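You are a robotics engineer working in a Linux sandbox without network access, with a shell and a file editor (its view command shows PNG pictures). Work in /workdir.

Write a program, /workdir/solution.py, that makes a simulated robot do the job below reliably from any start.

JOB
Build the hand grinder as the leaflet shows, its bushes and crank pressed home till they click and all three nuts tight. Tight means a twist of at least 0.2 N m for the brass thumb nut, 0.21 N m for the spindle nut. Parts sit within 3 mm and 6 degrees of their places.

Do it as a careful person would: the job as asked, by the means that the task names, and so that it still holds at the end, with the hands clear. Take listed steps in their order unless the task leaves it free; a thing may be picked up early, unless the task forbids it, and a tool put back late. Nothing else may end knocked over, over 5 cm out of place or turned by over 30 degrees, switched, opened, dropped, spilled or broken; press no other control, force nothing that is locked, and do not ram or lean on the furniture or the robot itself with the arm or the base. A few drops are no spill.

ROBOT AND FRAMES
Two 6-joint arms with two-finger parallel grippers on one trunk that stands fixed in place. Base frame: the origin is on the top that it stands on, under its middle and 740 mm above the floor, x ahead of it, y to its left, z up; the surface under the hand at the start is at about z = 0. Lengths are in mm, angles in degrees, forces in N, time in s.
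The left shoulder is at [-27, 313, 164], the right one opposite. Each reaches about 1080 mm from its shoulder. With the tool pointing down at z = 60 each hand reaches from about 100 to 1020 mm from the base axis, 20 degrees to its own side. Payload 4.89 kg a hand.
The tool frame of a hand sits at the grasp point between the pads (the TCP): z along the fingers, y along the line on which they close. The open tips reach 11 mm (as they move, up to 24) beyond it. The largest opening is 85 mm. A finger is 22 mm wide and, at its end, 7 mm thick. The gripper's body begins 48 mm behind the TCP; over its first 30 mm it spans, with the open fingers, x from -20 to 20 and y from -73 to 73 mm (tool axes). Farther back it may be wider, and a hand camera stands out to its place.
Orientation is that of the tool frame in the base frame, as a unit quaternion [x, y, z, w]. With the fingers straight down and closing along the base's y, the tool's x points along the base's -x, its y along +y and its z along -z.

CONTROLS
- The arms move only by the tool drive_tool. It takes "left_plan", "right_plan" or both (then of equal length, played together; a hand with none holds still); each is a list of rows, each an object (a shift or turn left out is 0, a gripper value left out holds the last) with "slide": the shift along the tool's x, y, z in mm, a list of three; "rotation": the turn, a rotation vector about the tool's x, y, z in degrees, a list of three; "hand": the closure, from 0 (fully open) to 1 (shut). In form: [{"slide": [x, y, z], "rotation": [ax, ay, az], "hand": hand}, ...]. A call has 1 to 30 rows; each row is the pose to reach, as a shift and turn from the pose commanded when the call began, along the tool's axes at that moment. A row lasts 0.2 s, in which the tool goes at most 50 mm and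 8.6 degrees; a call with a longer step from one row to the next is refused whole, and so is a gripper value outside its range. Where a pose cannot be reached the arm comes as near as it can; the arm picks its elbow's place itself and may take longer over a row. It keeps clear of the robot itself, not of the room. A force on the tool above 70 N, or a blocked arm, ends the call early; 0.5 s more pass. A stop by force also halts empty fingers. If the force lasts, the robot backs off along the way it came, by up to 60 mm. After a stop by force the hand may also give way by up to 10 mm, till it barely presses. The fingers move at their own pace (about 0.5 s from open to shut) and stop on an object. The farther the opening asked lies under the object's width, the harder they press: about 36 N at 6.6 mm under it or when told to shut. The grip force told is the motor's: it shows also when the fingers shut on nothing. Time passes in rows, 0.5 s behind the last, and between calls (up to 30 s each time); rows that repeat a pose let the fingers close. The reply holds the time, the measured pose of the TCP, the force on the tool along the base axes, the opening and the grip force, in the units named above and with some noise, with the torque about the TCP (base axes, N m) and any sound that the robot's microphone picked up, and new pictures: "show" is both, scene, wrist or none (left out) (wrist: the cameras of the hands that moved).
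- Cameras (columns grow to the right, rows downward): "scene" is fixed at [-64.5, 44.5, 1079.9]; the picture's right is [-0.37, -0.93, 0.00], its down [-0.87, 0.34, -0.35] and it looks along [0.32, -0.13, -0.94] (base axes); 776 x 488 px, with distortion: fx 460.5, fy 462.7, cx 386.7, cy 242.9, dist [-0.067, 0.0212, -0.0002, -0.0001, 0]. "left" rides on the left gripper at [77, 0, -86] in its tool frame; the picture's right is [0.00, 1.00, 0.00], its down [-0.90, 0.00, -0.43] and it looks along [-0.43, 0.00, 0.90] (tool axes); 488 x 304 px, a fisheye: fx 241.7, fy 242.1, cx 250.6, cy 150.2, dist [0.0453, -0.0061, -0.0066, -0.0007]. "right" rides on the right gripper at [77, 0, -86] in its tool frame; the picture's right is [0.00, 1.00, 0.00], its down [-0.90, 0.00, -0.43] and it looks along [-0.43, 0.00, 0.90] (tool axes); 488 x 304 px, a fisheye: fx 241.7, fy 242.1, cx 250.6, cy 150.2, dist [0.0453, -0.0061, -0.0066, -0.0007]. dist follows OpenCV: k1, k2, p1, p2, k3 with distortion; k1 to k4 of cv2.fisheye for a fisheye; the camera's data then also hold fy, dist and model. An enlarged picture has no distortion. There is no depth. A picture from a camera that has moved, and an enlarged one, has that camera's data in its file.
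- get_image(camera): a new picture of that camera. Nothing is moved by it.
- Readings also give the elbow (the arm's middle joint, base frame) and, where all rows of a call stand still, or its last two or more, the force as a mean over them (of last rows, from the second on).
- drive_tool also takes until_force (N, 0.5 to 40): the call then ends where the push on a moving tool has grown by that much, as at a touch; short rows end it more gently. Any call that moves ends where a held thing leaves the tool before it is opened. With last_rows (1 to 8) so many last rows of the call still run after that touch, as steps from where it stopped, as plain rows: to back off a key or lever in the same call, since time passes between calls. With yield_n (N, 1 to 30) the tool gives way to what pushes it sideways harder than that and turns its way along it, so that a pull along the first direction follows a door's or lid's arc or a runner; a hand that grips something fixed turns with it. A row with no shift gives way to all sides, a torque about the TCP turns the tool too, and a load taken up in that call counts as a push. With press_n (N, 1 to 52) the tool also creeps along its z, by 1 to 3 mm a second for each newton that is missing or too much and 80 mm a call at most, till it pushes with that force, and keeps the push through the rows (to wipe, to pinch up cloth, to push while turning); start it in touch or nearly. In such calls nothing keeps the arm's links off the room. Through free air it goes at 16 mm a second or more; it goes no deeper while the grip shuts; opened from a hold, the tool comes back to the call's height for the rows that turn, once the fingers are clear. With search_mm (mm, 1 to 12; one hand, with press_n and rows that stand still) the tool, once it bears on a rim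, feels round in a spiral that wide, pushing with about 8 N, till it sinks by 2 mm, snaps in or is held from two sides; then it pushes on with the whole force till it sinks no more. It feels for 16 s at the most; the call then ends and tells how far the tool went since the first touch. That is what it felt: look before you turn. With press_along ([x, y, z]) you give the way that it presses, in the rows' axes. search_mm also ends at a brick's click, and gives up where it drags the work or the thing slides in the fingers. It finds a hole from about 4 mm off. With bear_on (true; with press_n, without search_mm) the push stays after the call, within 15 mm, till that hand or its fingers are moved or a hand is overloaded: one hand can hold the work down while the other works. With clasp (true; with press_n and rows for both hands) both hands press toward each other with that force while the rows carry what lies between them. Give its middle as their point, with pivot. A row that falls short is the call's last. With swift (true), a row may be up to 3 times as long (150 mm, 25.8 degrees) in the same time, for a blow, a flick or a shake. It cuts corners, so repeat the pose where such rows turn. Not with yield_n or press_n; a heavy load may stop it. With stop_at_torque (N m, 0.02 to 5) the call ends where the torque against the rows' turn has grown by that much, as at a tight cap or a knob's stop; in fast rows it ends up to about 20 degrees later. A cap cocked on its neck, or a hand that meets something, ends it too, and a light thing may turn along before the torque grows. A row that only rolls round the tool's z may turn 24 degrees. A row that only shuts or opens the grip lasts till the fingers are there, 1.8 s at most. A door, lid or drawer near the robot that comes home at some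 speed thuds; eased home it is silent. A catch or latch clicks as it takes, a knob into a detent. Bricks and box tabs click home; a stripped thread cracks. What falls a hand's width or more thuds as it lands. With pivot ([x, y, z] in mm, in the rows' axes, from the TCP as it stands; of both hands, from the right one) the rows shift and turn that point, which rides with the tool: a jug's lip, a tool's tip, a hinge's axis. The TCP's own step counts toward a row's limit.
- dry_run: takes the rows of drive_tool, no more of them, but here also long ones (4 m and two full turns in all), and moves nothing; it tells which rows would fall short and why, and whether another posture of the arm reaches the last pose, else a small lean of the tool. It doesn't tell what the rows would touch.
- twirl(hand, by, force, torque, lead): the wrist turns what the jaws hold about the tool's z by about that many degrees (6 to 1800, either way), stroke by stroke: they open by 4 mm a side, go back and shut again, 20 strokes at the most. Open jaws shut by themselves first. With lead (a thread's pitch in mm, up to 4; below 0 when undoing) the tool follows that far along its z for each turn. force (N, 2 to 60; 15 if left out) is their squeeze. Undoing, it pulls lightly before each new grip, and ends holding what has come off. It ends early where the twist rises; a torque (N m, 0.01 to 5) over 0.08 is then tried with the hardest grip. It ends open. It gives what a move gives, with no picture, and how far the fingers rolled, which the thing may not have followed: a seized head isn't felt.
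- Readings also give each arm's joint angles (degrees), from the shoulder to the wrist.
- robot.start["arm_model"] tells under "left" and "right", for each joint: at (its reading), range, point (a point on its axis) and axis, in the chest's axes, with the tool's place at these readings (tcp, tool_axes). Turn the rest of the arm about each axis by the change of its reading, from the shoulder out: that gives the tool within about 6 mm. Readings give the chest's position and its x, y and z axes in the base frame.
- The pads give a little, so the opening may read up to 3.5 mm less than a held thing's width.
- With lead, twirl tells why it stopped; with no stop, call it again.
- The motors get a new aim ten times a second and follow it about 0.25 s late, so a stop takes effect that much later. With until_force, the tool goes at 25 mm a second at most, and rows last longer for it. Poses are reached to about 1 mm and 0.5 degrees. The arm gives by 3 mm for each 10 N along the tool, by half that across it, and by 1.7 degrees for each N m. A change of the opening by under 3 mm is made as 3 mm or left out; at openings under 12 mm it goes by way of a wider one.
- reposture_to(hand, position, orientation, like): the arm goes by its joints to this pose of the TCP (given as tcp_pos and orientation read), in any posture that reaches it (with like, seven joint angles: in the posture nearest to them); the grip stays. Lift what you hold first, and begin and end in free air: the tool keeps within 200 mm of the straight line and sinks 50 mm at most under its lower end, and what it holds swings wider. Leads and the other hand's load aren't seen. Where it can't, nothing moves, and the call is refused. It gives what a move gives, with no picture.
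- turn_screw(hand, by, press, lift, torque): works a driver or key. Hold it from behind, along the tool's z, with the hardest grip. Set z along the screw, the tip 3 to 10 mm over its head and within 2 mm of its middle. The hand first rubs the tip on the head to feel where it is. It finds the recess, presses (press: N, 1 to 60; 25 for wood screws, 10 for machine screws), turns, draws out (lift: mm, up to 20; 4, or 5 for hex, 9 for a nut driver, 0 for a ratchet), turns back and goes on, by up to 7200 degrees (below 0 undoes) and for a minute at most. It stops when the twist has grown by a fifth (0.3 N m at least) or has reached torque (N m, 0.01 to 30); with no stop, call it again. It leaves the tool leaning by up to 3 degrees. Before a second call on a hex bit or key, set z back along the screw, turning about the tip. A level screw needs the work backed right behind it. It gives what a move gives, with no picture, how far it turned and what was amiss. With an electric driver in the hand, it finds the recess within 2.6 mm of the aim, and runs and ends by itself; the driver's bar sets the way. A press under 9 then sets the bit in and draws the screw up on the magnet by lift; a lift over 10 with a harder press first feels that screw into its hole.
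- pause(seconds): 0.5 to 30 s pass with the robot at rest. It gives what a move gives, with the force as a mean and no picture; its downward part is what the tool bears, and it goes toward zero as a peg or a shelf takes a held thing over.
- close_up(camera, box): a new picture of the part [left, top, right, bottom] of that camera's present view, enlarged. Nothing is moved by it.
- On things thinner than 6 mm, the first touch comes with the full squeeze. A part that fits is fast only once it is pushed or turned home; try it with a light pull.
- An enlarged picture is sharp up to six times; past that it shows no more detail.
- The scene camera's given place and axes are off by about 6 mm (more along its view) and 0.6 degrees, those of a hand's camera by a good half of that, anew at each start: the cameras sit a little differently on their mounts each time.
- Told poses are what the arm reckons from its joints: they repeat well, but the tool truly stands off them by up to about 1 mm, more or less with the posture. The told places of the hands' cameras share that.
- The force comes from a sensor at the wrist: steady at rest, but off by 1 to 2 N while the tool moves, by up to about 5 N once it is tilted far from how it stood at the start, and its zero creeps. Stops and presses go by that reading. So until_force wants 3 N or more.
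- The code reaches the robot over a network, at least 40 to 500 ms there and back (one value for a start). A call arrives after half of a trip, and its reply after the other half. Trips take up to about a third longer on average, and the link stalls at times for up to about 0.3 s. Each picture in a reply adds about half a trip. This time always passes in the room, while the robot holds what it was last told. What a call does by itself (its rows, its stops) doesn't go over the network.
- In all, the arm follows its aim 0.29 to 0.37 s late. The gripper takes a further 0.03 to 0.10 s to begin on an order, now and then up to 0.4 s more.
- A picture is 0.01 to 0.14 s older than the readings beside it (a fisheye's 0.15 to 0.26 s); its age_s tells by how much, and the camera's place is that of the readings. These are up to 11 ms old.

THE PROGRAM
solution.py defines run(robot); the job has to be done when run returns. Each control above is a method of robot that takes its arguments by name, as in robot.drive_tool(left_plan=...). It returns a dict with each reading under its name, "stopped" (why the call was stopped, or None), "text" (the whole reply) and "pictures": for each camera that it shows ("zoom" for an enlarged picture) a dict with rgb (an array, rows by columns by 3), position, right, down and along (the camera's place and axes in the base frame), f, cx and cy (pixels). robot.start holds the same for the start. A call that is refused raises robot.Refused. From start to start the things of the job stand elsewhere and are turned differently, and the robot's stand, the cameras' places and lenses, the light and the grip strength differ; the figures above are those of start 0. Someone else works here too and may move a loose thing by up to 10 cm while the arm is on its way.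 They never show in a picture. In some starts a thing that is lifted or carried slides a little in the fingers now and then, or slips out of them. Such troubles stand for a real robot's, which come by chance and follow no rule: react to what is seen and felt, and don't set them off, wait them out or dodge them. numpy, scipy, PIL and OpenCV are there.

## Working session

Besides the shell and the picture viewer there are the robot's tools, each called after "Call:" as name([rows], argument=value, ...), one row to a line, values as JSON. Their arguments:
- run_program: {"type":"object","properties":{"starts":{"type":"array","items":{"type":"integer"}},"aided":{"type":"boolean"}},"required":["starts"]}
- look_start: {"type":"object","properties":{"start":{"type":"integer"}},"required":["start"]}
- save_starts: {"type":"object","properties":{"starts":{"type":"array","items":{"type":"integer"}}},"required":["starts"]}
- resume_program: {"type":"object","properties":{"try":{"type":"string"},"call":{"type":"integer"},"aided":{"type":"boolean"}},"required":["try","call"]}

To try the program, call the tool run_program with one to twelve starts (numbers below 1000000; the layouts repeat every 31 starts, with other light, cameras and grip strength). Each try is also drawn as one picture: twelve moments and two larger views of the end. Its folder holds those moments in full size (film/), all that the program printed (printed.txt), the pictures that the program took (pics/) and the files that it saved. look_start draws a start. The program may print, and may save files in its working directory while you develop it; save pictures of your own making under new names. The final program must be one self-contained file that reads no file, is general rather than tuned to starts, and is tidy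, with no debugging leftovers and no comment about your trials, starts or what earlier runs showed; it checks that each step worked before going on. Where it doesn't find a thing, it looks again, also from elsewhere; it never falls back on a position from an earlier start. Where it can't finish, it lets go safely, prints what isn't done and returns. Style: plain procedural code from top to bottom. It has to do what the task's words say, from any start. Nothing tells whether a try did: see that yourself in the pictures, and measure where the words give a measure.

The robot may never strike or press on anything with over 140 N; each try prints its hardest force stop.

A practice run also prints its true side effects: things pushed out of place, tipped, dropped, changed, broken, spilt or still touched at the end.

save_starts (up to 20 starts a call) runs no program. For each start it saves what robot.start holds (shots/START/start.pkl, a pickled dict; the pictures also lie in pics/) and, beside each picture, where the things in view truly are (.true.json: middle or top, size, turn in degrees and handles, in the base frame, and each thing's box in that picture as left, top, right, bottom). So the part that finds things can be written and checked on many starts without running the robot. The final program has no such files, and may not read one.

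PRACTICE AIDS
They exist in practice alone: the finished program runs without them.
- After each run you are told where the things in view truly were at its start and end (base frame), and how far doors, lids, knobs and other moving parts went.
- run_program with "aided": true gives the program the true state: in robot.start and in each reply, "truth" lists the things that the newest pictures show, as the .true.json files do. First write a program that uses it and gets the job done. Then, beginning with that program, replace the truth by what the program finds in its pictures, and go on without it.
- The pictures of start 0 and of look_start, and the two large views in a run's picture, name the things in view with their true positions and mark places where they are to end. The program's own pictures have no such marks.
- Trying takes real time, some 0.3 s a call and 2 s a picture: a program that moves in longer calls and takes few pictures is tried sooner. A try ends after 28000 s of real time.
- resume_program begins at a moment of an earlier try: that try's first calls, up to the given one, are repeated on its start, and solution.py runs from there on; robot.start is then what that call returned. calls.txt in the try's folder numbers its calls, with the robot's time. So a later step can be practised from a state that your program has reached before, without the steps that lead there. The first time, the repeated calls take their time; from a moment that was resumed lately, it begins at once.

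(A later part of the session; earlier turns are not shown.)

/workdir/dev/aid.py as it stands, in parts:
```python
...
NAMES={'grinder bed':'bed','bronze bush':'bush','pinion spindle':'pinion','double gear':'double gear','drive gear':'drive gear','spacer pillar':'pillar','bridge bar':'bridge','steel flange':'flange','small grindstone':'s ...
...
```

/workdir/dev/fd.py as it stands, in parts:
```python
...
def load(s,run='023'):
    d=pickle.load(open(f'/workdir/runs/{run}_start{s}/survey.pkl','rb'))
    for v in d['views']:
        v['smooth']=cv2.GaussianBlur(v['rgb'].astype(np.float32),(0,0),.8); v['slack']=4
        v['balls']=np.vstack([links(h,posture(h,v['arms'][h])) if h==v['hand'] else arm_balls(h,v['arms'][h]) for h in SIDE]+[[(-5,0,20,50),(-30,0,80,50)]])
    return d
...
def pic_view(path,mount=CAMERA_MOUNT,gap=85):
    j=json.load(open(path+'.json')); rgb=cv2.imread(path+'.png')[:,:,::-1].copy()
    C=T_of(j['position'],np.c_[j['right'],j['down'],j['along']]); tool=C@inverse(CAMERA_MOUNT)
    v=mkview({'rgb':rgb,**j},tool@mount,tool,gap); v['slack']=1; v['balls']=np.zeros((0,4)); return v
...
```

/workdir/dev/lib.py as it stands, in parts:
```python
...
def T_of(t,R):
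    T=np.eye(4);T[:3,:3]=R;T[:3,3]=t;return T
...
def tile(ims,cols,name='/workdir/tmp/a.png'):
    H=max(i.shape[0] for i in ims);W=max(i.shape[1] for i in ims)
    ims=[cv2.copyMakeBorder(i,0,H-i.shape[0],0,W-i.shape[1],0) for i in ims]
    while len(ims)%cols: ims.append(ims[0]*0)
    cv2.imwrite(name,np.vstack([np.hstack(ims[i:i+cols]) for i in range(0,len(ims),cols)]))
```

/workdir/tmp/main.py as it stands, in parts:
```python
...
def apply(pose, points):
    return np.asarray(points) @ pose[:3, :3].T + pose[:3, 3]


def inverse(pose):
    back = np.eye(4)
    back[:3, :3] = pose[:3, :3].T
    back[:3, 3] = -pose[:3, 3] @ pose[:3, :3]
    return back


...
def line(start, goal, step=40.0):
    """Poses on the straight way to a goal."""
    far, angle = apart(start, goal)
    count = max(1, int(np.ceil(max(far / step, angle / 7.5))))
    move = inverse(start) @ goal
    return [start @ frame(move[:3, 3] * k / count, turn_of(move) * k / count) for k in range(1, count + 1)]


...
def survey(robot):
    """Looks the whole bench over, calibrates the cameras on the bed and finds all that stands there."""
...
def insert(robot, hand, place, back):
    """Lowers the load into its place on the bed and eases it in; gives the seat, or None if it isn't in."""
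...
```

View /workdir/runs/033_start12/film.png

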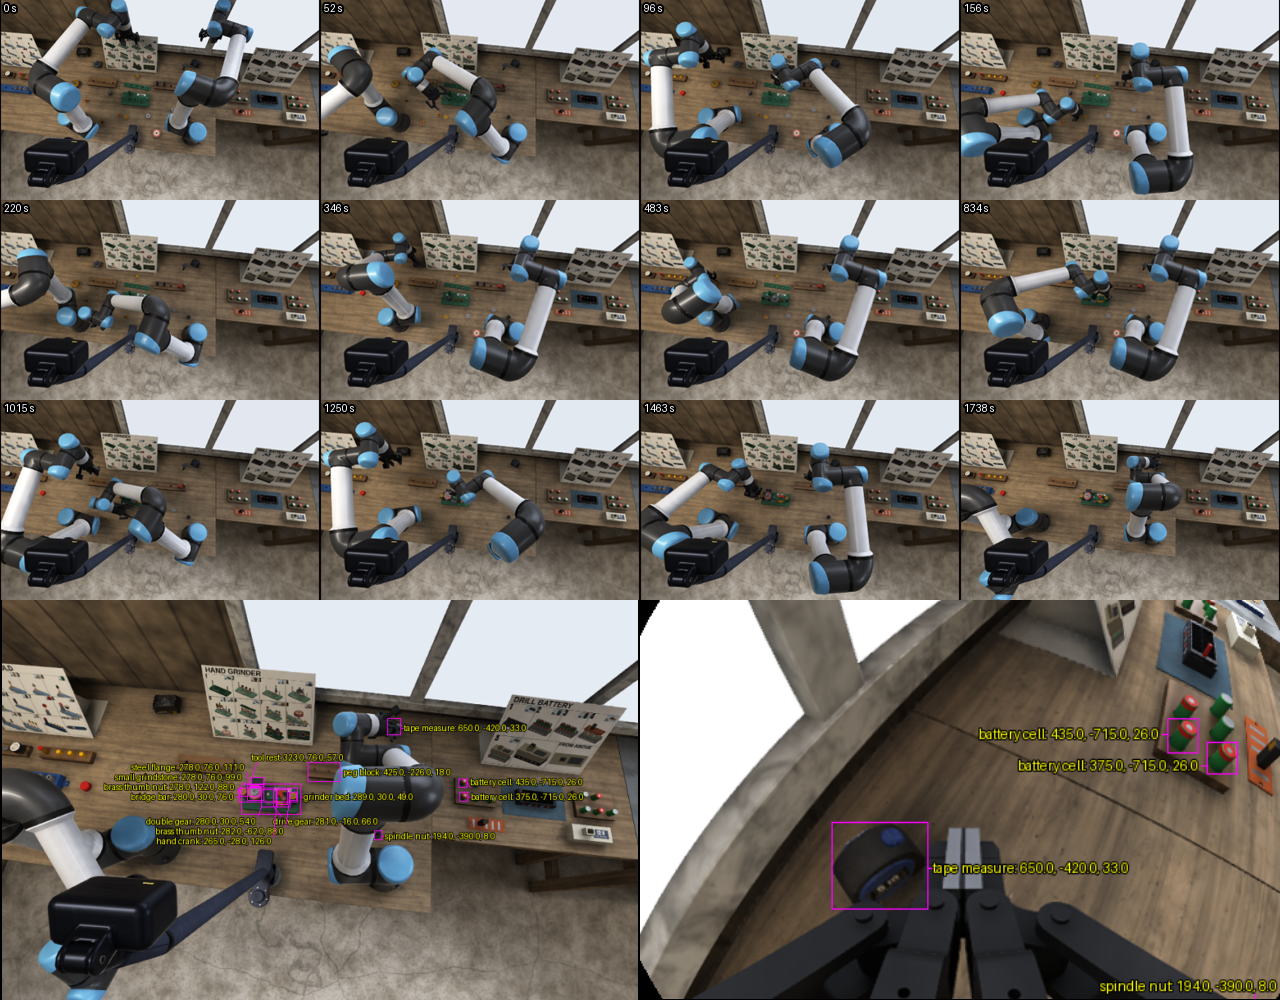

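```bash
cd /workdir; awk -F'[][ ]' '$2>=385 && $2<=431' runs/033_start12/log.txt | grep -E "twirl|height|press_n|sink" | cut -c1-330; echo; awk -F'[][ ]' '$2>=612 && $2<=672' runs/033_start12/log.txt | grep -vE "measure" | cut -c1-300
```

```text
[393 577s]   sink(left (280.0,121.0,108.8 t179.3 y139) 4) -> 14.66   
[394 579s]   drive_tool left {'press_n': 4} p=[279.8, 121.0, 117.8] F=[-1.2, 1.8, -0.3] T=[-0.11, -0.01, 0.02] gap=26.7 [] 
[395 582s]   drive_tool left {'press_n': 6} p=[279.6, 121.0, 116.5] F=[-2.2, 5.9, 6.1] T=[0.02, 0.09, 0.04] gap=26.7 [] 
[399 585s]  height_over(left thumb nut(279.3,121.2,88.7 t0.4 y16)s0.92 (92.0,0.0,81.0 t0.0 y-75)) -> 6.76 true[279.0, 121.0, 95.0] tilt0 yaw166.0 z[88.0, 102.0]  
[404 589s]   height_over(left thumb nut(279.5,121.0,87.5 t0.0 y16)s0.92 (92.0,0.0,81.0 t0.0 y-75)) -> 6.59 true[279.0, 121.0, 95.0] tilt0 yaw166.0 z[88.0, 102.0]  
[407 654s]   twirl left {'hand': 'left', 'by': 1800, 'force': 15, 'torque': 0.3, 'lead': 1.25} p=[278.7, 121.2, 115.1] F=[-0.2, 0.8, 0.0] T=[-0.13, -0.01, 0.02] gap=40.8 ['fingers rolled: 1040.0', 'strokes: 7'] 
[409 737s]   twirl left {'hand': 'left', 'by': 1800, 'force': 15, 'torque': 0.3, 'lead': 1.25} p=[280.0, 120.5, 141.7] F=[-0.1, 0.4, 2.6] T=[-0.12, 0.03, 0.02] gap=85.6 ['stopped: the force on the tool changed by as much as was asked; the commanded pose is now the measured one', 'fingers rolled: 720.0', 'strokes: 5'] 
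[411 740s]   twirl left {'hand': 'left', 'by': 1800, 'force': 15, 'torque': 0.3, 'lead': 1.25} p=[279.0, 119.3, 144.7] F=[0.7, 0.4, -0.3] T=[-0.08, 0.1, 0.01] gap=0.0 ['fingers rolled: 0.0', 'strokes: 0', 'stopped: the jaws are shut, and hold nothing'] 
[413 742s]   twirl left {'hand': 'left', 'by': 1800, 'force': 15, 'torque': 0.3, 'lead': 1.25} p=[279.0, 119.3, 144.7] F=[0.7, 0.4, -0.3] T=[-0.08, 0.11, 0.01] gap=0.0 ['fingers rolled: 0.0', 'strokes: 0', 'stopped: the jaws are shut, and hold nothing'] 
[415 744s]   twirl left {'hand': 'left', 'by': 1800, 'force': 15, 'torque': 0.3, 'lead': 1.25} p=[279.0, 119.3, 144.7] F=[0.8, 0.1, -0.2] T=[-0.02, 0.13, 0.01] gap=0.0 ['fingers rolled: 0.0', 'strokes: 0', 'stopped: the jaws are shut, and hold nothing'] 
[419 747s]   height_over(left thumb nut(279.8,121.0,87.2 t0.1 y16)s0.92 (92.0,0.0,81.0 t0.0 y-75)) -> 0.01 true[279.0, 121.0, 89.0] tilt0 yaw-153.0 z[82.0, 96.0]  
[424 752s]   height_over(left thumb nut(279.2,121.4,80.7 t0.1 y16)s0.92 (92.0,0.0,81.0 t0.0 y-75)) -> 0.40 true[279.0, 121.0, 89.0] tilt0 yaw-153.0 z[82.0, 96.0]  
[427 792s]   twirl left {'hand': 'left', 'by': 1800, 'force': 15, 'torque': 0.3, 'lead': 1.25} p=[278.8, 121.6, 110.8] F=[0.5, 0.3, 0.0] T=[-0.04, 0.08, 0.01] gap=39.7 ['fingers rolled: 418.0', 'strokes: 5', 'stopped: the twist at the wrist rose to the torque asked for'] 
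[431 795s]   height_over(left thumb nut(279.3,121.0,80.9 t0.1 y16)s0.92 (92.0,0.0,81.0 t0.0 y-75)) -> -0.37 true[279.0, 121.0, 88.0] tilt0 yaw138.0 z[81.0, 95.0]  

[615 1227s]   refit_load(right) -> True moved [-0.3  0.2 -0.4] turned [-0.2 -0.3  0.2] gap 18.4 (281.5,-16.1,125.1 t0.6 y-89)   
[619 1232s]    drive_tool right {'until_force': 8} p=[282.0, -56.2, 158.2] F=[-0.9, -1.1, 1.0] T=[0.03, -0.15, -0.01] gap=18.4 ["stopped in row 6 (right hand): the force on the tool changed by as much as was asked; the commanded pose now lies on the row's line, as far along as the tool got"] 
[619 1232s]   sink(right (282.1,-55.9,156.2 t179.7 y-179) 8) -> 1.97   
[619 1232s]  insert -> (-46.0,0.0,97.0 t0.0 y180)   
[623 1235s]  height_over(right crank(281.4,-16.2,99.3 t0.1 y-89)s0.73 (-46.0,0.0,97.0 t0.0 y180)) -> 2.83   
[623 1235s]  press_home(crank(281.4,-16.4,100.0 t0.1 y-90)s0.73 (-46.0,0.0,97.0 t0.0 y180)) 
[627 1242s]   drive_tool right {'press_n': 35} p=[281.4, -14.9, 144.4] F=[-6.7, -2.3, 34.9] T=[0.02, 0.3, 0.0] gap=0.0 ['heard: snap'] 
[632 1250s]   drive_tool right {'press_n': 45} p=[282.1, -13.9, 144.5] F=[-5.5, -4.3, 45.0] T=[-0.15, 0.27, -0.02] gap=0.0 [] 
[633 1251s]  press_home -> None   
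[633 1251s]  inspect(crank(281.4,-16.4,100.0 t0.1 y-90)s0.73) 
[639 1257s]   confirm(2views crank(281.4,-16.4,100.0 t0.1 y-90)s0.73) -> True crank(281.7,-16.8,98.4 t0.4 y-90)s0.70   
[639 1257s]  inspect -> crank(281.7,-16.8,98.4 t0.4 y-90)s0.70   
[639 1257s]  plan_move(crank(281.7,-16.8,98.4 t0.4 y-90)s0.70 [(281.3,-16.1,97.1 t0.0 y-89)] 27 [[right (427.8,-335.8,80.2 t180.0 y-179)]]) -> plan[left c49 w22 b40 pitch0 tool(281.6,-16.6,128.6 t179.6 y90)]   
[649 1275s]  take(crank(281.7,-16.8,98.4 t0.4 y-90)s0.70 plan[left c49 w22 b40 pitch0 tool(281.6,-16.6,128.6 t179.6 y90)]) -> True gap 21.9  
[650 1277s]  drive_tool left {} p=[282.7, -16.4, 152.2] F=[0.6, 0.6, -1.1] T=[-0.08, 0.11, 0.0] gap=21.9 ['heard: pop'] 
[650 1277s]  insert(left [-46 0 97] 40) 
[654 1278s]   refit_load(left) -> True moved [-1.2  0.8  9. ] turned [0.1 6.7 0.6] gap 21.9 (281.9,-17.0,114.8 t6.4 y-90)   
[658 1284s]   sink(left (281.0,-10.2,135.3 t173.0 y91) 8) -> 0.17   
[658 1284s]  insert -> (-46.0,0.0,97.0 t0.0 y180)   
[662 1288s]  height_over(left crank(281.9,-17.0,97.2 t0.7 y-89)s0.70 (-46.0,0.0,97.0 t0.0 y180)) -> 3.23   
[662 1288s]  press_home(crank(281.6,-16.5,100.2 t0.1 y-89)s0.70 (-46.0,0.0,97.0 t0.0 y180)) 
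[666 1295s]   drive_tool left {'press_n': 35} p=[282.2, -16.0, 143.9] F=[-2.6, 8.0, 35.3] T=[0.19, 0.15, 0.0] gap=0.0 ['heard: snap'] 
[671 1302s]   drive_tool left {'press_n': 45} p=[282.2, -16.6, 144.0] F=[-3.5, 9.6, 45.3] T=[0.32, 0.17, 0.0] gap=0.0 [] 
[672 1304s]  press_home -> None   
[672 1304s]  inspect(crank(281.6,-16.5,100.2 t0.1 y-89)s0.70) 
```

View /workdir/runs/033_start1/film.png

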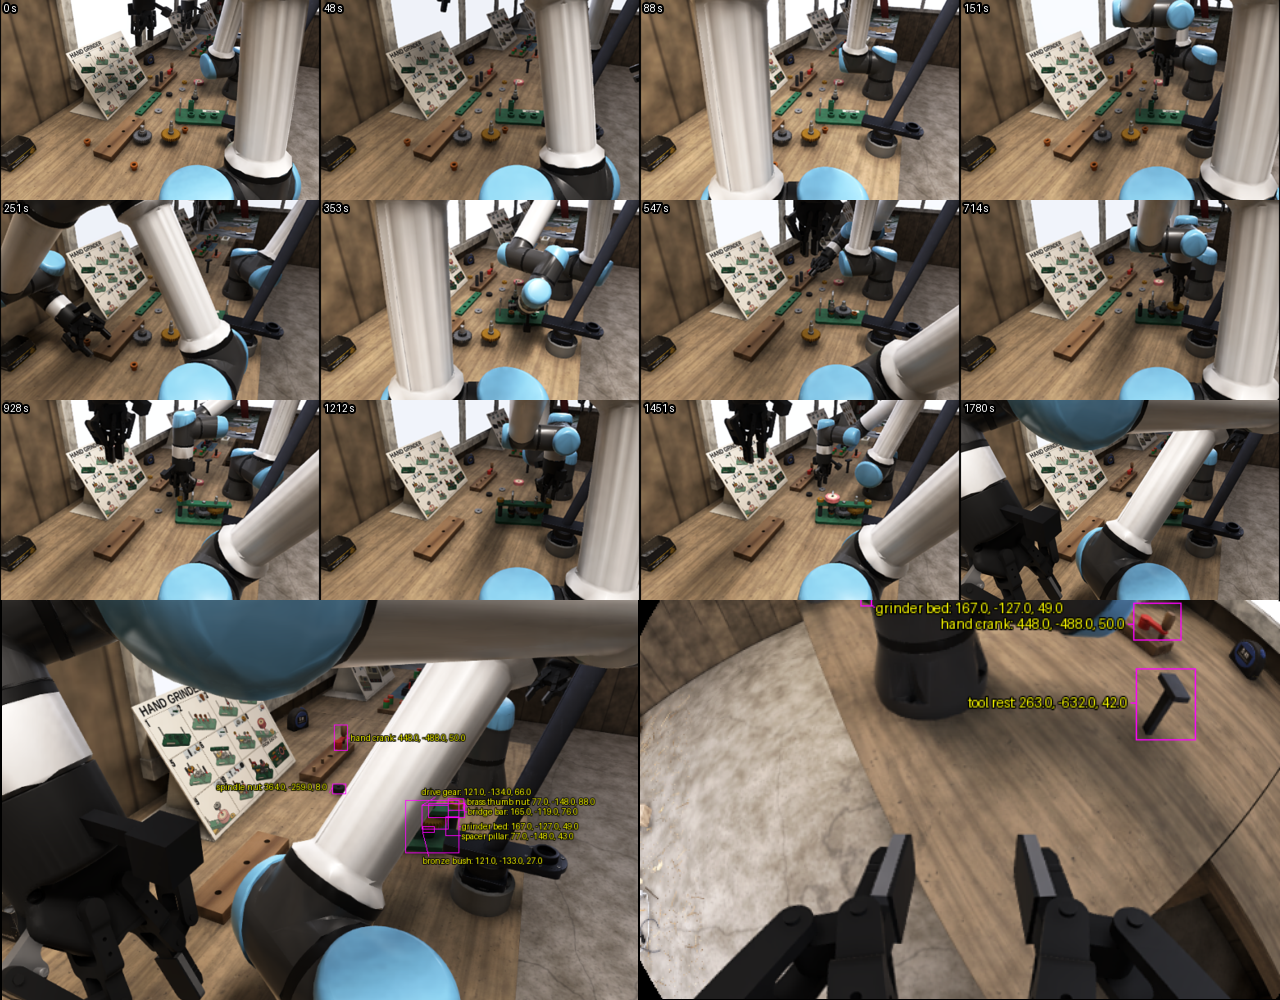

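```bash
cd /workdir; grep -E "survey ->" runs/033_start1/log.txt | cut -c1-900; cat src/54_room.py
```

```text
[99 165s] survey -> None wall(752.0,0.0,0.0 t0.0 y0) bed(164.9,-119.1,0.0 t0.0 y18)s0.90 leaflet(580.1,-154.5,132.0 t70.0 y3) leaflet(675.9,-149.5,132.0 t70.0 y3) rack(400.0,120.0,0.0 t0.0 y88) rack(444.0,-392.0,0.0 t0.0 y91) clutter(252.0,596.0,0.0 t0.0 y90) clutter(276.0,840.0,0.0 t0.0 y90) clutter(288.0,-956.0,0.0 t0.0 y90) clutter(376.0,824.0,0.0 t0.0 y90) clutter(392.0,-976.0,0.0 t0.0 y90) clutter(548.0,732.0,0.0 t0.0 y90) clutter(536.0,652.0,0.0 t0.0 y90) clutter(644.0,652.0,0.0 t0.0 y90) clutter(680.0,384.0,0.0 t0.0 y90) clutter(774.0,-342.0,0.0 t0.0 y45) cpu28 


# ------------------------------------------------------------------ the bench and what else stands on it

CELL = 4.0
BENCH = np.stack(np.meshgrid(np.arange(-120, 840, CELL), np.arange(-1400, 1400, CELL), [0], indexing="ij"), -1)[:, :, 0]
LEAF = [bar(143, 214, -30, 3, "paper")]
RACK = [bar(124, 35, 0, RACK_TOP, "wood")]


def seen_at(view, image, points):
    """What an image of a view holds at a grid of points; 0 outside it."""
    local = apply(inverse(view["pose"]), points)
    pixels = np.float32(local[..., :2] / np.maximum(local[..., 2:], 0.1) * view["f"] + view["centre"])
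    return cv2.remap(image, pixels[..., 0], pixels[..., 1], cv2.INTER_NEAREST)


def votes(views, points):
    """For each of a grid of points, how many views see wood there and how many something else."""
    labels = np.array([seen_at(view, view["left"], points) for view in views])
    other = (labels > LABELS.index("brown")).sum(0)
    return (labels > 0).sum(0) - other, other


def best_rectangle(evidence, half, yaws):
    """The place on the bench where a rectangle stands out most from its surroundings, and by how much."""
    steps = np.arange(-65, 66) * CELL
    grid, best = np.stack(np.meshgrid(steps, steps, [0], indexing="ij"), -1)[:, :, 0], (-np.inf, None)
    for yaw in yaws:
        outside = flat_distance(bar(*half, 0, 0, "wood"), apply(frame(turn=(0, 0, -yaw)), grid)[..., :2])
        inside, rim = (outside < 0) & (outside > -40), (outside > 2) & (outside < 20)
        scores = cv2.filter2D(np.float32(evidence), -1, inside / inside.sum() - rim / rim.sum(),
                              borderType=cv2.BORDER_CONSTANT)
        if scores.max() > best[0]:
            best = scores.max(), frame(BENCH.reshape(-1, 3)[scores.argmax()], (0, 0, yaw))
    return best


def find_wall(views):
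    """How far ahead the bench ends at the wall: the sharpest change of colour that runs all along it."""
    strip = BENCH[BENCH[:, 0, 0] > 640]
    change, count = 0, 50
    for view in views:
        light = np.log(seen_at(view, view["smooth"], strip) + 20)
        seen = seen_at(view, view["label"], strip) > 0
        seen = seen[2:] & seen[:-2]
        change += (np.minimum(np.linalg.norm(light[2:] - light[:-2], axis=2), 0.4) * seen).sum(1)
        count += seen.sum(1)
    peaks, sizes = find_peaks(change / count, prominence=0.01)
    return strip[1 + peaks[sizes["prominences"].argmax()], 0, 0] if len(peaks) else 690.0


def find_leaflet(views, middle):
    wood, other = votes(views, BENCH)
    covered = np.where(other > 2 * wood, 1, -np.sign(wood)) * (np.abs(BENCH[..., 1] - middle) < 550)
    score, pose = best_rectangle(covered, (97, 210), np.arange(-30, 30.1, 1.5))
    return [new_thing("leaflet", pose @ frame((48 * side, 0, 132), (0, 70 * side, 0)), LEAF)
            for side in (-1, 1) if score > 0.6]


def find_racks(views, middle):
    top = BENCH + (0, 0, RACK_TOP)
    plain = [np.isin(seen_at(view, view["label"], top), (1, 2)) for view in views]
    redness = sum(seen_at(view, view["redness"], top) * seen for view, seen in zip(views, plain)) / (sum(plain) + 0.5)
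    redness = np.clip(redness, -0.05, 0.12) * (np.abs(BENCH[..., 1] - middle) < 720) * (np.abs(BENCH[..., 0] - 350) < 310)
    racks = []
    for _ in range(2):
        yaw = heading(best_rectangle(redness, (120, 33), range(0, 180, 6))[1][:2, 0])
        score, pose = best_rectangle(redness, (120, 33), yaw + np.arange(-4, 4.1))
        racks += [new_thing("rack", pose, RACK)] * bool(score > 0.025)
        redness[flat_distance(RACK[0], apply(inverse(pose), BENCH)[..., :2]) < 15] = 0
    return racks


def find_clutter(views, within):
    """Boxes round whatever the views show on the bench that isn't accounted for."""
    grid = BENCH[::2, ::2]
    heights, filled = np.zeros(grid.shape[:2]), within(grid)
    for z in range(4, 280, 12):
        wood, other = votes(views, grid + (0, 0, z))
        filled = filled & (other > 3 * wood) & (other > (z > 100))
        filled = cv2.morphologyEx(np.uint8(filled), cv2.MORPH_OPEN, np.ones((2, 2) if z > 4 else (3, 3))) > 0
        heights[filled] = z + 10
    count, labels = cv2.connectedComponents(np.uint8(heights > 0))
    boxes = []
    for patch in (labels == k for k in range(1, count)):
        middle, sides, yaw = cv2.minAreaRect(np.float32(grid[patch][:, :2] - CELL))
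        box = bar(*np.divide(sides, 2) + 2 * CELL, 0, np.percentile(heights[patch], 85), "paper", corner=min(sides) / 4)
        boxes.append(new_thing("clutter", frame((*middle, 0), (0, 0, yaw)), [box]))
    return boxes
```

```bash
cd /workdir; ls shots | tr '\n' ' '; python - <<'E'
import json,glob,sys
sys.path.insert(0,'dev')
from aid import NAMES
for s in range(20):
    T={}
    for f in glob.glob(f'shots/{s}/pics/*.true.json')+glob.glob(f'shots/{s}/*.true.json'):
        j=json.load(open(f))
        for t in (j if isinstance(j,list) else j.get('things',[])): T[(t['name'],tuple(t.get('centre') or t.get('middle') or ()))]=t
    import pickle
    for f in glob.glob(f'runs/023_start{s}/survey.pkl'):
        for t in pickle.load(open(f,'rb')).get('truth',[]): T[(t['name'],tuple(t['centre']))]=t
    bed=[t for t in T.values() if t['name']=='grinder bed']
    if not bed: print(s,'nobed',len(T)); continue
    by=bed[0]['centre'][1]
    ys=[(t['centre'][1]-by,t['centre'][0]) for t in T.values() if t['name'] in NAMES]
    print(s,'bed',bed[0]['centre'][:2],'parts',min(ys),max(ys),[(t['name'],t['centre'][0],t['centre'][1]-by) for t in T.values() if 'leaf' in t['name']])
E
```

```text
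0 1 10 11 12 13 14 15 16 17 18 19 2 3 4 5 6 7 8 9 0 bed [183.0, -56.0] parts (-441.0, 450.0) (381.0, 492.0) []
1 bed [168.0, -128.0] parts (-504.0, 263.0) (359.0, 286.0) []
2 bed [312.0, -564.0] parts (-481.0, 327.0) (422.0, 134.0) []
3 bed [287.0, -31.0] parts (-487.0, 420.0) (393.0, 353.0) []
4 bed [205.0, -48.0] parts (-512.0, 273.0) (262.0, 163.0) []
5 bed [174.0, 181.0] parts (-483.0, 364.0) (433.0, 319.0) []
6 bed [317.0, 73.0] parts (-441.0, 320.0) (373.0, 337.0) []
7 bed [246.0, 105.0] parts (-366.0, 455.0) (429.0, 198.0) []
8 bed [257.0, -15.0] parts (-384.0, 268.0) (440.0, 315.0) []
9 bed [282.0, -39.0] parts (-435.0, 293.0) (500.0, 365.0) []
10 bed [251.0, -68.0] parts (-424.0, 283.0) (400.0, 431.0) []
11 bed [187.0, 93.0] parts (-483.0, 289.0) (369.0, 542.0) []
12 bed [290.0, 29.0] parts (-355.0, 593.0) (503.0, 356.0) []
13 bed [193.0, -187.0] parts (-321.0, 473.0) (599.0, 340.0) []
14 bed [311.0, 24.0] parts (-350.0, 521.0) (528.0, 309.0) [('leaflet', 633.0, 20.0)]
15 bed [292.0, 139.0] parts (-435.0, 365.0) (444.0, 304.0) []
16 bed [299.0, 35.0] parts (-350.0, 272.0) (460.0, 378.0) []
17 bed [304.0, -36.0] parts (-517.0, 383.0) (420.0, 286.0) []
18 bed [271.0, -25.0] parts (-442.0, 284.0) (404.0, 250.0) []
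19 bed [190.0, 18.0] parts (-580.0, 390.0) (244.0, 528.0) []
```

```bash
cd /workdir; python - <<'E'
import sys; sys.path.insert(0,'dev')
from fd import *
import glob
ims=[]
for s in (1,2,5,12,13,19,4,9):
    j=json.load(open(f'shots/{s}/pics/000_scene.json')); rgb=cv2.imread(f'shots/{s}/pics/000_scene.png')
    C=T_of(j['position'],np.c_[j['right'],j['down'],j['along']])
    g=np.stack(np.meshgrid(np.arange(900,-100,-5.),np.arange(1500,-1500,-5.),[0],indexing='ij'),-1)[:,:,0]
    loc=apply(inverse(C),g); px=np.float32(loc[...,:2]/loc[...,2:]*j.get('f',j.get('fx'))+(j['cx'],j['cy']))
    im=cv2.remap(rgb,px[...,0],px[...,1],cv2.INTER_LINEAR)
    d=pickle.load(open(f'runs/023_start{s}/survey.pkl','rb')) if glob.glob(f'runs/023_start{s}/survey.pkl') else None
    by={1:-119,2:-564,5:181,12:29,13:-187,19:18,4:-48,9:-39}[s]
    for dy in (-680,0,680): x=int((1500-by-dy)/5); cv2.line(im,(x,0),(x,200),(0,255,255),1)
    cv2.line(im,(0,int((900-330)/5)),(600,int((900-330)/5)),(255,255,0),1)
    cv2.putText(im,str(s),(5,20),0,.7,(0,255,0),2); ims.append(im)
tile(ims,2)
E
```

```text
(no output)
```

View /workdir/tmp/a.png

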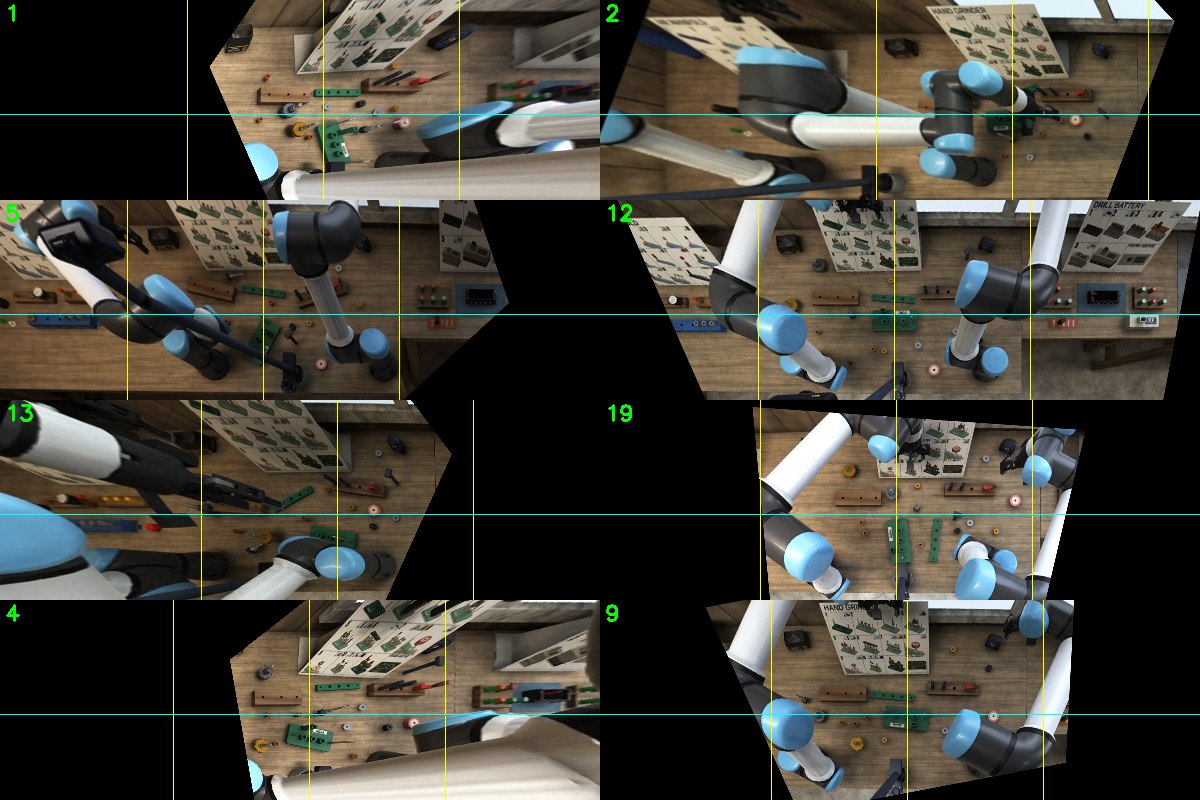

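```bash
cd /workdir; cat src/52_find.py
```

```text
# ------------------------------------------------------------------ telling things by colour and outline
# Hues are log ratios of red to green and of green to blue, taken against those of the bench.

HUES = {"wood": (0, 0), "brown": (0.17, 0.03), "grey": (-0.13, -0.21), "green": (-0.55, 0.02), "orange": (0.27, 0.33),
        "yellow": (0.03, 0.55), "pink": (0.2, -0.24), "red": (0.7, -0.1), "blue": (-0.5, -0.6)}
LABELS = ["hidden", *HUES, "dark", "pale"]
PASSES_FOR = {
    "grey": {"grey": 1, "dark": 1, "pale": 1}, "dark": {"dark": 1, "grey": 0.7}, "pale": {"pale": 1, "grey": 0.9},
    "green": {"green": 1, "dark": 0}, "orange": {"orange": 1, "brown": 0.1, "red": 0.3, "yellow": 0.1},
    "yellow": {"yellow": 1, "orange": 0.2, "wood": -0.6}, "pink": {"pink": 1, "red": 0.3, "pale": 0.3, "brown": 0},
    "red": {"red": 1, "orange": 0.3, "pink": 0.3, "brown": 0}, "wood": {"wood": 0.4, "brown": 0.5, "orange": 0.4},
}
WORTH = {colour: np.float32([{"hidden": 0, "wood": -1, "brown": -1, **passes}.get(label, -0.4) for label in LABELS])
         for colour, passes in PASSES_FOR.items()}
MAIN_COLOUR = {"bed": "green", "bridge": "green", "stone": "pink", "crank": "red", "drive gear": "yellow",
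               "thumb nut": "yellow", "bush": "orange"}
# The ways a part can rest: its tilt, and its turn about its own axis before that.
RESTS = {
    "bed": [(0, 0)], "bush": [(0, 0), (76, 0), (180, 0)], "pinion": [(0, 0), (98, 0)],
    "double gear": [(0, 0), (32, 0), (90, 0), (125, 0)], "drive gear": [(0, 0), (47, 0), (90, 0), (120, 0)],
    "pillar": [(0, 0), (90, 0)], "bridge": [(0, 0), (90, 90)], "flange": [(0, 0), (90, 0)],
    "thumb nut": [(0, 0), (90, 0), (180, 0)], "stone": [(0, 0), (90, 0)], "spindle nut": [(0, 0), (90, 0), (180, 0)],
    "tool rest": [(0, 0), (80, 0), (84, 90), (180, 0)],
    "crank": [(0, 0), (23, 0), (90, 87), (90, -87), (141, 180)],
}
ROUND = ("bush", "pinion", "double gear", "drive gear", "pillar", "flange", "thumb nut", "stone", "spindle nut")
RACK_TOP = 22.0


@lru_cache(maxsize=None)
def corners(half_x, half_y, corner, low, high):
    angles = (np.arange(16) + 0.5) * np.pi / 8
    out = np.c_[np.cos(angles), np.sin(angles)]
    ring = np.sign(out) * (half_x - corner, half_y - corner) + 1.01 * corner * out
    return np.vstack([at_height(ring, low), at_height(ring, high)])


def patches(view, shape, pose):
    """The colour and the outline in the picture of each prism of a shape, the farthest first."""
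    local = inverse(view["pose"]) @ pose
    height = inverse(local)[2, 3]
    found = []
    for prism in sorted(solids(shape), key=lambda prism: -abs(prism["low"] + prism["high"] - 2 * height)):
        points = apply(local, corners(*prism["half"], prism["corner"], prism["low"], prism["high"]) + (*prism["at"], 0))
        if points[:, 2].max() > 5:
            pixels = points[:, :2] / np.maximum(points[:, 2:], 5) * view["f"] + view["centre"]
            found.append((prism["colour"], cv2.convexHull(pixels.astype(np.float32))[:, 0]))
    return found


def fill(image, polygon, value, rim=0):
    polygon = np.rint(polygon * 8).astype(np.int32)
    cv2.fillConvexPoly(image, polygon, value, cv2.LINE_8, 3)
    if rim:
        cv2.polylines(image, [polygon], True, value, 2 * rim, cv2.LINE_8, 3)
    return image


def own_body(view):
    """Where the robot itself is in a view."""
    mask = np.zeros(view["rgb"].shape[:2], np.uint8)
    for shape, pose in view["blockers"]:
        for _, polygon in patches(view, shape, pose):
            fill(mask, polygon, 1, int(view["f"] / 40))
    for *middle, radius in view["balls"]:
        if apply(inverse(view["pose"]), middle)[2] > radius + 15:
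            rim = middle + (radius + 15) * BALL
            fill(mask, cv2.convexHull(project(view, rim).astype(np.float32))[:, 0], 1)
    return mask > 0


BALL = np.array([(x, y, z) for x in (-1, 0, 1) for y in (-1, 0, 1) for z in (-1, 0, 1) if x or y or z], float)
BALL /= np.linalg.norm(BALL, axis=1)[:, None]


def read_colours(view):
    """Gives each pixel of a view a label, and tells how much redder than the bench it is."""
    light = np.log(view["smooth"] + 6)
    tone = np.dstack([-np.diff(light, axis=2), light.mean(2)])
    robot, small = own_body(view), tone[2::4, 2::4]
    rows, columns = np.mgrid[2:tone.shape[0]:4, 2:tone.shape[1]:4]
    ahead = on_level(view, np.c_[columns.ravel(), rows.ravel()], 0)[:, 0].reshape(rows.shape)
    bench = np.float32((ahead > -60) & (ahead < 680) & (small[..., 2] > 3.8) & ~robot[2::4, 2::4])[..., None]
    wood = usual = np.float32([0.16, 0.25, 4.9])
    for blur in (0, 0, 0, 18, 14):
        like = bench * np.exp(-((small - wood)[..., :2] ** 2).sum(2, keepdims=True) / 0.07 ** 2)
        wood = whole = ((small * like).sum((0, 1)) + 20 * usual) / (like.sum() + 20)
        if blur:
            wood = ((cv2.GaussianBlur(small * like, (0, 0), blur) + 0.02 * whole)
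                    / (cv2.GaussianBlur(like, (0, 0), blur)[..., None] + 0.02))
    view["redness"] = (tone - whole) @ np.float32([1, 0.4, 0])
    tone -= cv2.resize(wood, tone.shape[1::-1])
    hues = np.float32(list(HUES.values()))
    label = (1 + (tone[..., :2] @ hues.T - (hues ** 2).sum(1) / 2).argmax(2)).astype(np.uint8)
    grey, plain, light = label == LABELS.index("grey"), label <= LABELS.index("brown"), tone[..., 2]
    label[grey & (light < -0.45) | plain & (light < -1.1)] = LABELS.index("dark")
    label[grey & (light > 0.15) | plain & (light > 0.45)] = LABELS.index("pale")
    label[(tone[..., 0] < -0.11) & (tone[..., 1] > 0) & (light > 0.08) & plain] = LABELS.index("yellow")
    view["label"] = label * ~robot
    return view


def explain(views, things):
    """Strikes from the views' labels what these things account for."""
    for view in views:
        for thing in things:
            far = size(bulk(thing)[0] - view["pose"][:3, 3])
            for colour, polygon in patches(view, thing["shape"], thing["pose"]):
                if (polygon.max(0) > 0).all() and (polygon.min(0) < view["left"].shape[::-1]).all():
                    mask = fill(np.zeros_like(view["left"]), polygon, 1, int(view["slack"] * view["f"] / far) + 2) > 0
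                    if colour in WORTH:
                        mask &= WORTH[colour][view["left"]] >= 0
                    view["left"][mask] = 0


def unexplained(views, things):
    """Starts each view's labels afresh, without those of these things."""
    for view in views:
        view["left"] = view["label"].copy()
    explain(views, things)


def likeness(view, shape, pose, shifts, cell):
    """For each shift of a shape, the area that the view bears out less what it denies; and the shape's area there."""
    middle = apply(pose, [*shape[0]["at"], shape[0]["high"]])
    depth = apply(inverse(view["pose"]), middle)[2]
    pixels = project(view, middle + np.vstack([np.zeros(3), np.eye(3)]))
    if depth < 40 or np.abs(pixels[0] - np.array(view["left"].shape[::-1]) / 2).max() > 0.6 * max(view["left"].shape):
        return np.zeros(len(shifts)), 1.0
    parts = patches(view, shape, pose)
    spread = np.vstack([polygon for _, polygon in parts])
    cell *= max(1, np.ptp(spread, axis=0).max() * depth / view["f"] / 110)
    scale = depth / view["f"] / cell
    moves = shifts @ (pixels[1:] - pixels[0]) * scale
    slack = round(view["slack"] / cell)
    margin, low = int(np.abs(moves).max()) + slack + 2, np.floor(spread.min(0) * scale) - 4
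    extent = (np.ceil(spread.max(0) * scale) + 5 - low).astype(int)
    colours = list(dict.fromkeys(colour for colour, _ in parts))
    drawn = np.zeros(extent[::-1], np.uint8)
    for colour, polygon in parts:
        middle = polygon.mean(0)
        inward = 0.5 / np.maximum(np.hypot(*(polygon - middle).T)[:, None], 1e-6)
        fill(drawn, polygon * scale - (polygon - middle) * inward - low, 1 + colours.index(colour))
    rim = (cv2.dilate(drawn, np.ones((7, 7))) > 0) & (cv2.dilate(drawn, np.ones((3, 3))) == 0)
    label = cv2.warpAffine(view["left"], np.c_[np.eye(2) * scale, margin - low], tuple(extent + 2 * margin),
                           flags=cv2.INTER_NEAREST)
    worth = [WORTH[colour] for colour in colours]
    layers = zip(worth + [-np.float32(np.max(worth, axis=0) > 0.6)], [drawn == 1 + k for k in range(len(worth))] + [rim])
    scores = sum(cv2.matchTemplate(values[label], np.float32(mask), cv2.TM_CCORR) for values, mask in layers)
    scores = 0.85 * cv2.dilate(scores, np.ones((2 * slack + 1,) * 2)) + 0.15 * scores
    return sample(scores, (moves + margin)[None])[0] * cell ** 2, np.count_nonzero(drawn) * cell ** 2


@lru_cache(maxsize=None)
def shift_grid(reach, heights, step):
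    steps = np.arange(-int(reach / step), int(reach / step) + 1) * step
    return np.array([(x, y, z) for z in heights for x in steps for y in steps if np.hypot(x, y) <= reach])


def compare(views, name, pose, reach, heights=(0,), cell=1.2):
    """A guess at a part, shifted to where it agrees best with the views, and how sure the best two views make it."""
    shifts = shift_grid(round(reach), heights, cell)
    scores, areas = zip(*[likeness(view, SHAPES[name], pose, shifts, cell) for view in views])
    best = sum(scores).argmax()
    shares = sorted(score[best] / area for score, area in zip(scores, areas) if score.any())
    return {"name": name, "pose": frame(shifts[best]) @ pose, "score": sum(scores)[best],
            "sure": np.mean(shares[-2:] or 0) + min(shares + [0]) / 2}


def turned_to_fit(views, guess, axes, angles, heights=(0,)):
    """Turns a guess about its middle for as long as it gets better."""
    guess = compare(views, guess["name"], guess["pose"], 4, heights)
    for angle in angles:
        middle = apply(guess["pose"], part_skin(guess["name"]).mean(0))
        for axis in axes:
            turns = [frame(middle, side * angle * np.array(axis)) @ frame(-middle) for side in (-1, 1)]
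            guess = max([guess] + [compare(views, guess["name"], turn @ guess["pose"], 4, heights) for turn in turns],
                        key=lambda guess: guess["score"])
    return guess


def resting(name, tilt, spin):
    """The pose of a part that rests on the bench in this way, with its middle over the origin."""
    pose = frame(turn=(0, tilt, 0)) @ frame(turn=(0, 0, spin))
    points = apply(pose, part_skin(name))
    return frame(-np.r_[points[:, :2].mean(0), points[:, 2].min()]) @ pose


@lru_cache(maxsize=None)
def resting_poses(name):
    """All the poses in which a part may rest over the origin, and the height of its middle in each."""
    poses = []
    for tilt, spin in RESTS[name]:
        for yaw in range(0, 360, 360 if name in ROUND and tilt % 180 == 0 else 20):
            poses.append(frame(turn=(0, 0, yaw)) @ resting(name, tilt, spin))
    return [(pose, apply(pose, part_skin(name))[:, 2].mean()) for pose in poses]


@lru_cache(maxsize=None)
def blob_areas(name):
    """The least and the greatest area that a part's blob may have."""
    areas = [cv2.contourArea(cv2.convexHull(np.float32(part_skin(name)[:, axes]))) for axes in ([0, 1], [0, 2], [1, 2])]
    return 0.3 * min(areas), 1.7 * max(areas)


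def blobs(views, colour):
    """The patches of a colour in the views, as area, view and middle, the largest first."""
    found = []
    for view in views:
        mask = cv2.morphologyEx(np.uint8(WORTH[colour][view["left"]] > 0.6), cv2.MORPH_CLOSE, np.ones((5, 5)))
        _, _, stats, middles = cv2.connectedComponentsWithStats(mask)
        pixel = apply(inverse(view["pose"]), on_level(view, middles, 20))[:, 2] / view["f"]
        found += [(area, view, middle) for area, middle in list(zip(stats[:, 4] * pixel ** 2, middles))[1:] if area > 100]
    return sorted(found, key=lambda blob: -blob[0])


def levels(spot):
    """The heights at which a part may rest at a spot."""
    tops = [max(prism["high"] for prism in thing["shape"]) for thing in named("rack") + named("bed")
            if flat_distance(thing["shape"][0], apply(inverse(thing["pose"]), spot)[:2]) < 20]
    return tuple(range(0, int(min(max(tops + [0]), 30)) + 1, 2))


def underside(name, pose):
    return apply(pose, part_skin(name))[:, 2].min()


def grounded(name, pose):
    return raised(pose, -underside(name, pose))


def merit(guess):
    """A guess's score, with a preference for upright parts."""
    return guess["score"] - 0.08 * abs(guess["score"]) * (guess["pose"][2, 2] < 0.99)


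def recognise(views, area, view, middle, names):
    """The part, and its pose, that best accounts for a blob."""
    heights = levels(on_level(view, middle, 20)[0])
    guesses = [compare([view], name, frame(on_level(view, middle, height + heights[-1] / 2)[0] * (1, 1, 0)) @ pose,
                       area ** 0.5 / 4 + 3 + heights[-1] / 4, heights[::5], 2.4)
               for name in names for pose, height in resting_poses(name)]
    guesses.sort(key=lambda guess: -guess["score"])
    if guesses[0]["sure"] < 0.25:
        return guesses[0]
    upright = [[guess for guess in guesses if guess["name"] == name and guess["pose"][2, 2] > 0.99][:2] for name in names]
    guesses = [compare(views, guess["name"], grounded(guess["name"], guess["pose"]), 14 + heights[-1] / 2, heights, 1.8)
               for guess in sum(upright, guesses[:8])]
    guesses.sort(key=merit, reverse=True)
    return max((turned_to_fit(views, guess, [UP], (10, 5, 2)) for guess in guesses[:3 if guesses[0]["sure"] > 0.2 else 1]),
               key=merit)


def find_parts(views, names, within):
    """The parts of these names that the views' labels still show, at places for which within is true."""
    found = []
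    for colour in dict.fromkeys([*MAIN_COLOUR.values(), "grey"]):
        kinds = [name for name in names if MAIN_COLOUR.get(name, "grey") == colour]
        for area, view, middle in blobs(views, colour) if kinds else ():
            fitting = [name for name in kinds if blob_areas(name)[0] < area < blob_areas(name)[1]]
            around = cv2.getRectSubPix(WORTH[colour][view["left"]], (9 + int(area ** 0.5 / 2),) * 2, tuple(middle))
            if fitting and (around > 0.6).sum() > 12 and within(on_level(view, middle, 20)[0]):
                guess = recognise(views, area, view, middle, fitting)
                thing = {**new_thing(guess["name"], guess["pose"]), "sure": guess["sure"]}
                if guess["sure"] > 0.4 and within(bulk(thing)[0]):
                    found.append(thing)
                    explain(views, [thing])
    return found
```

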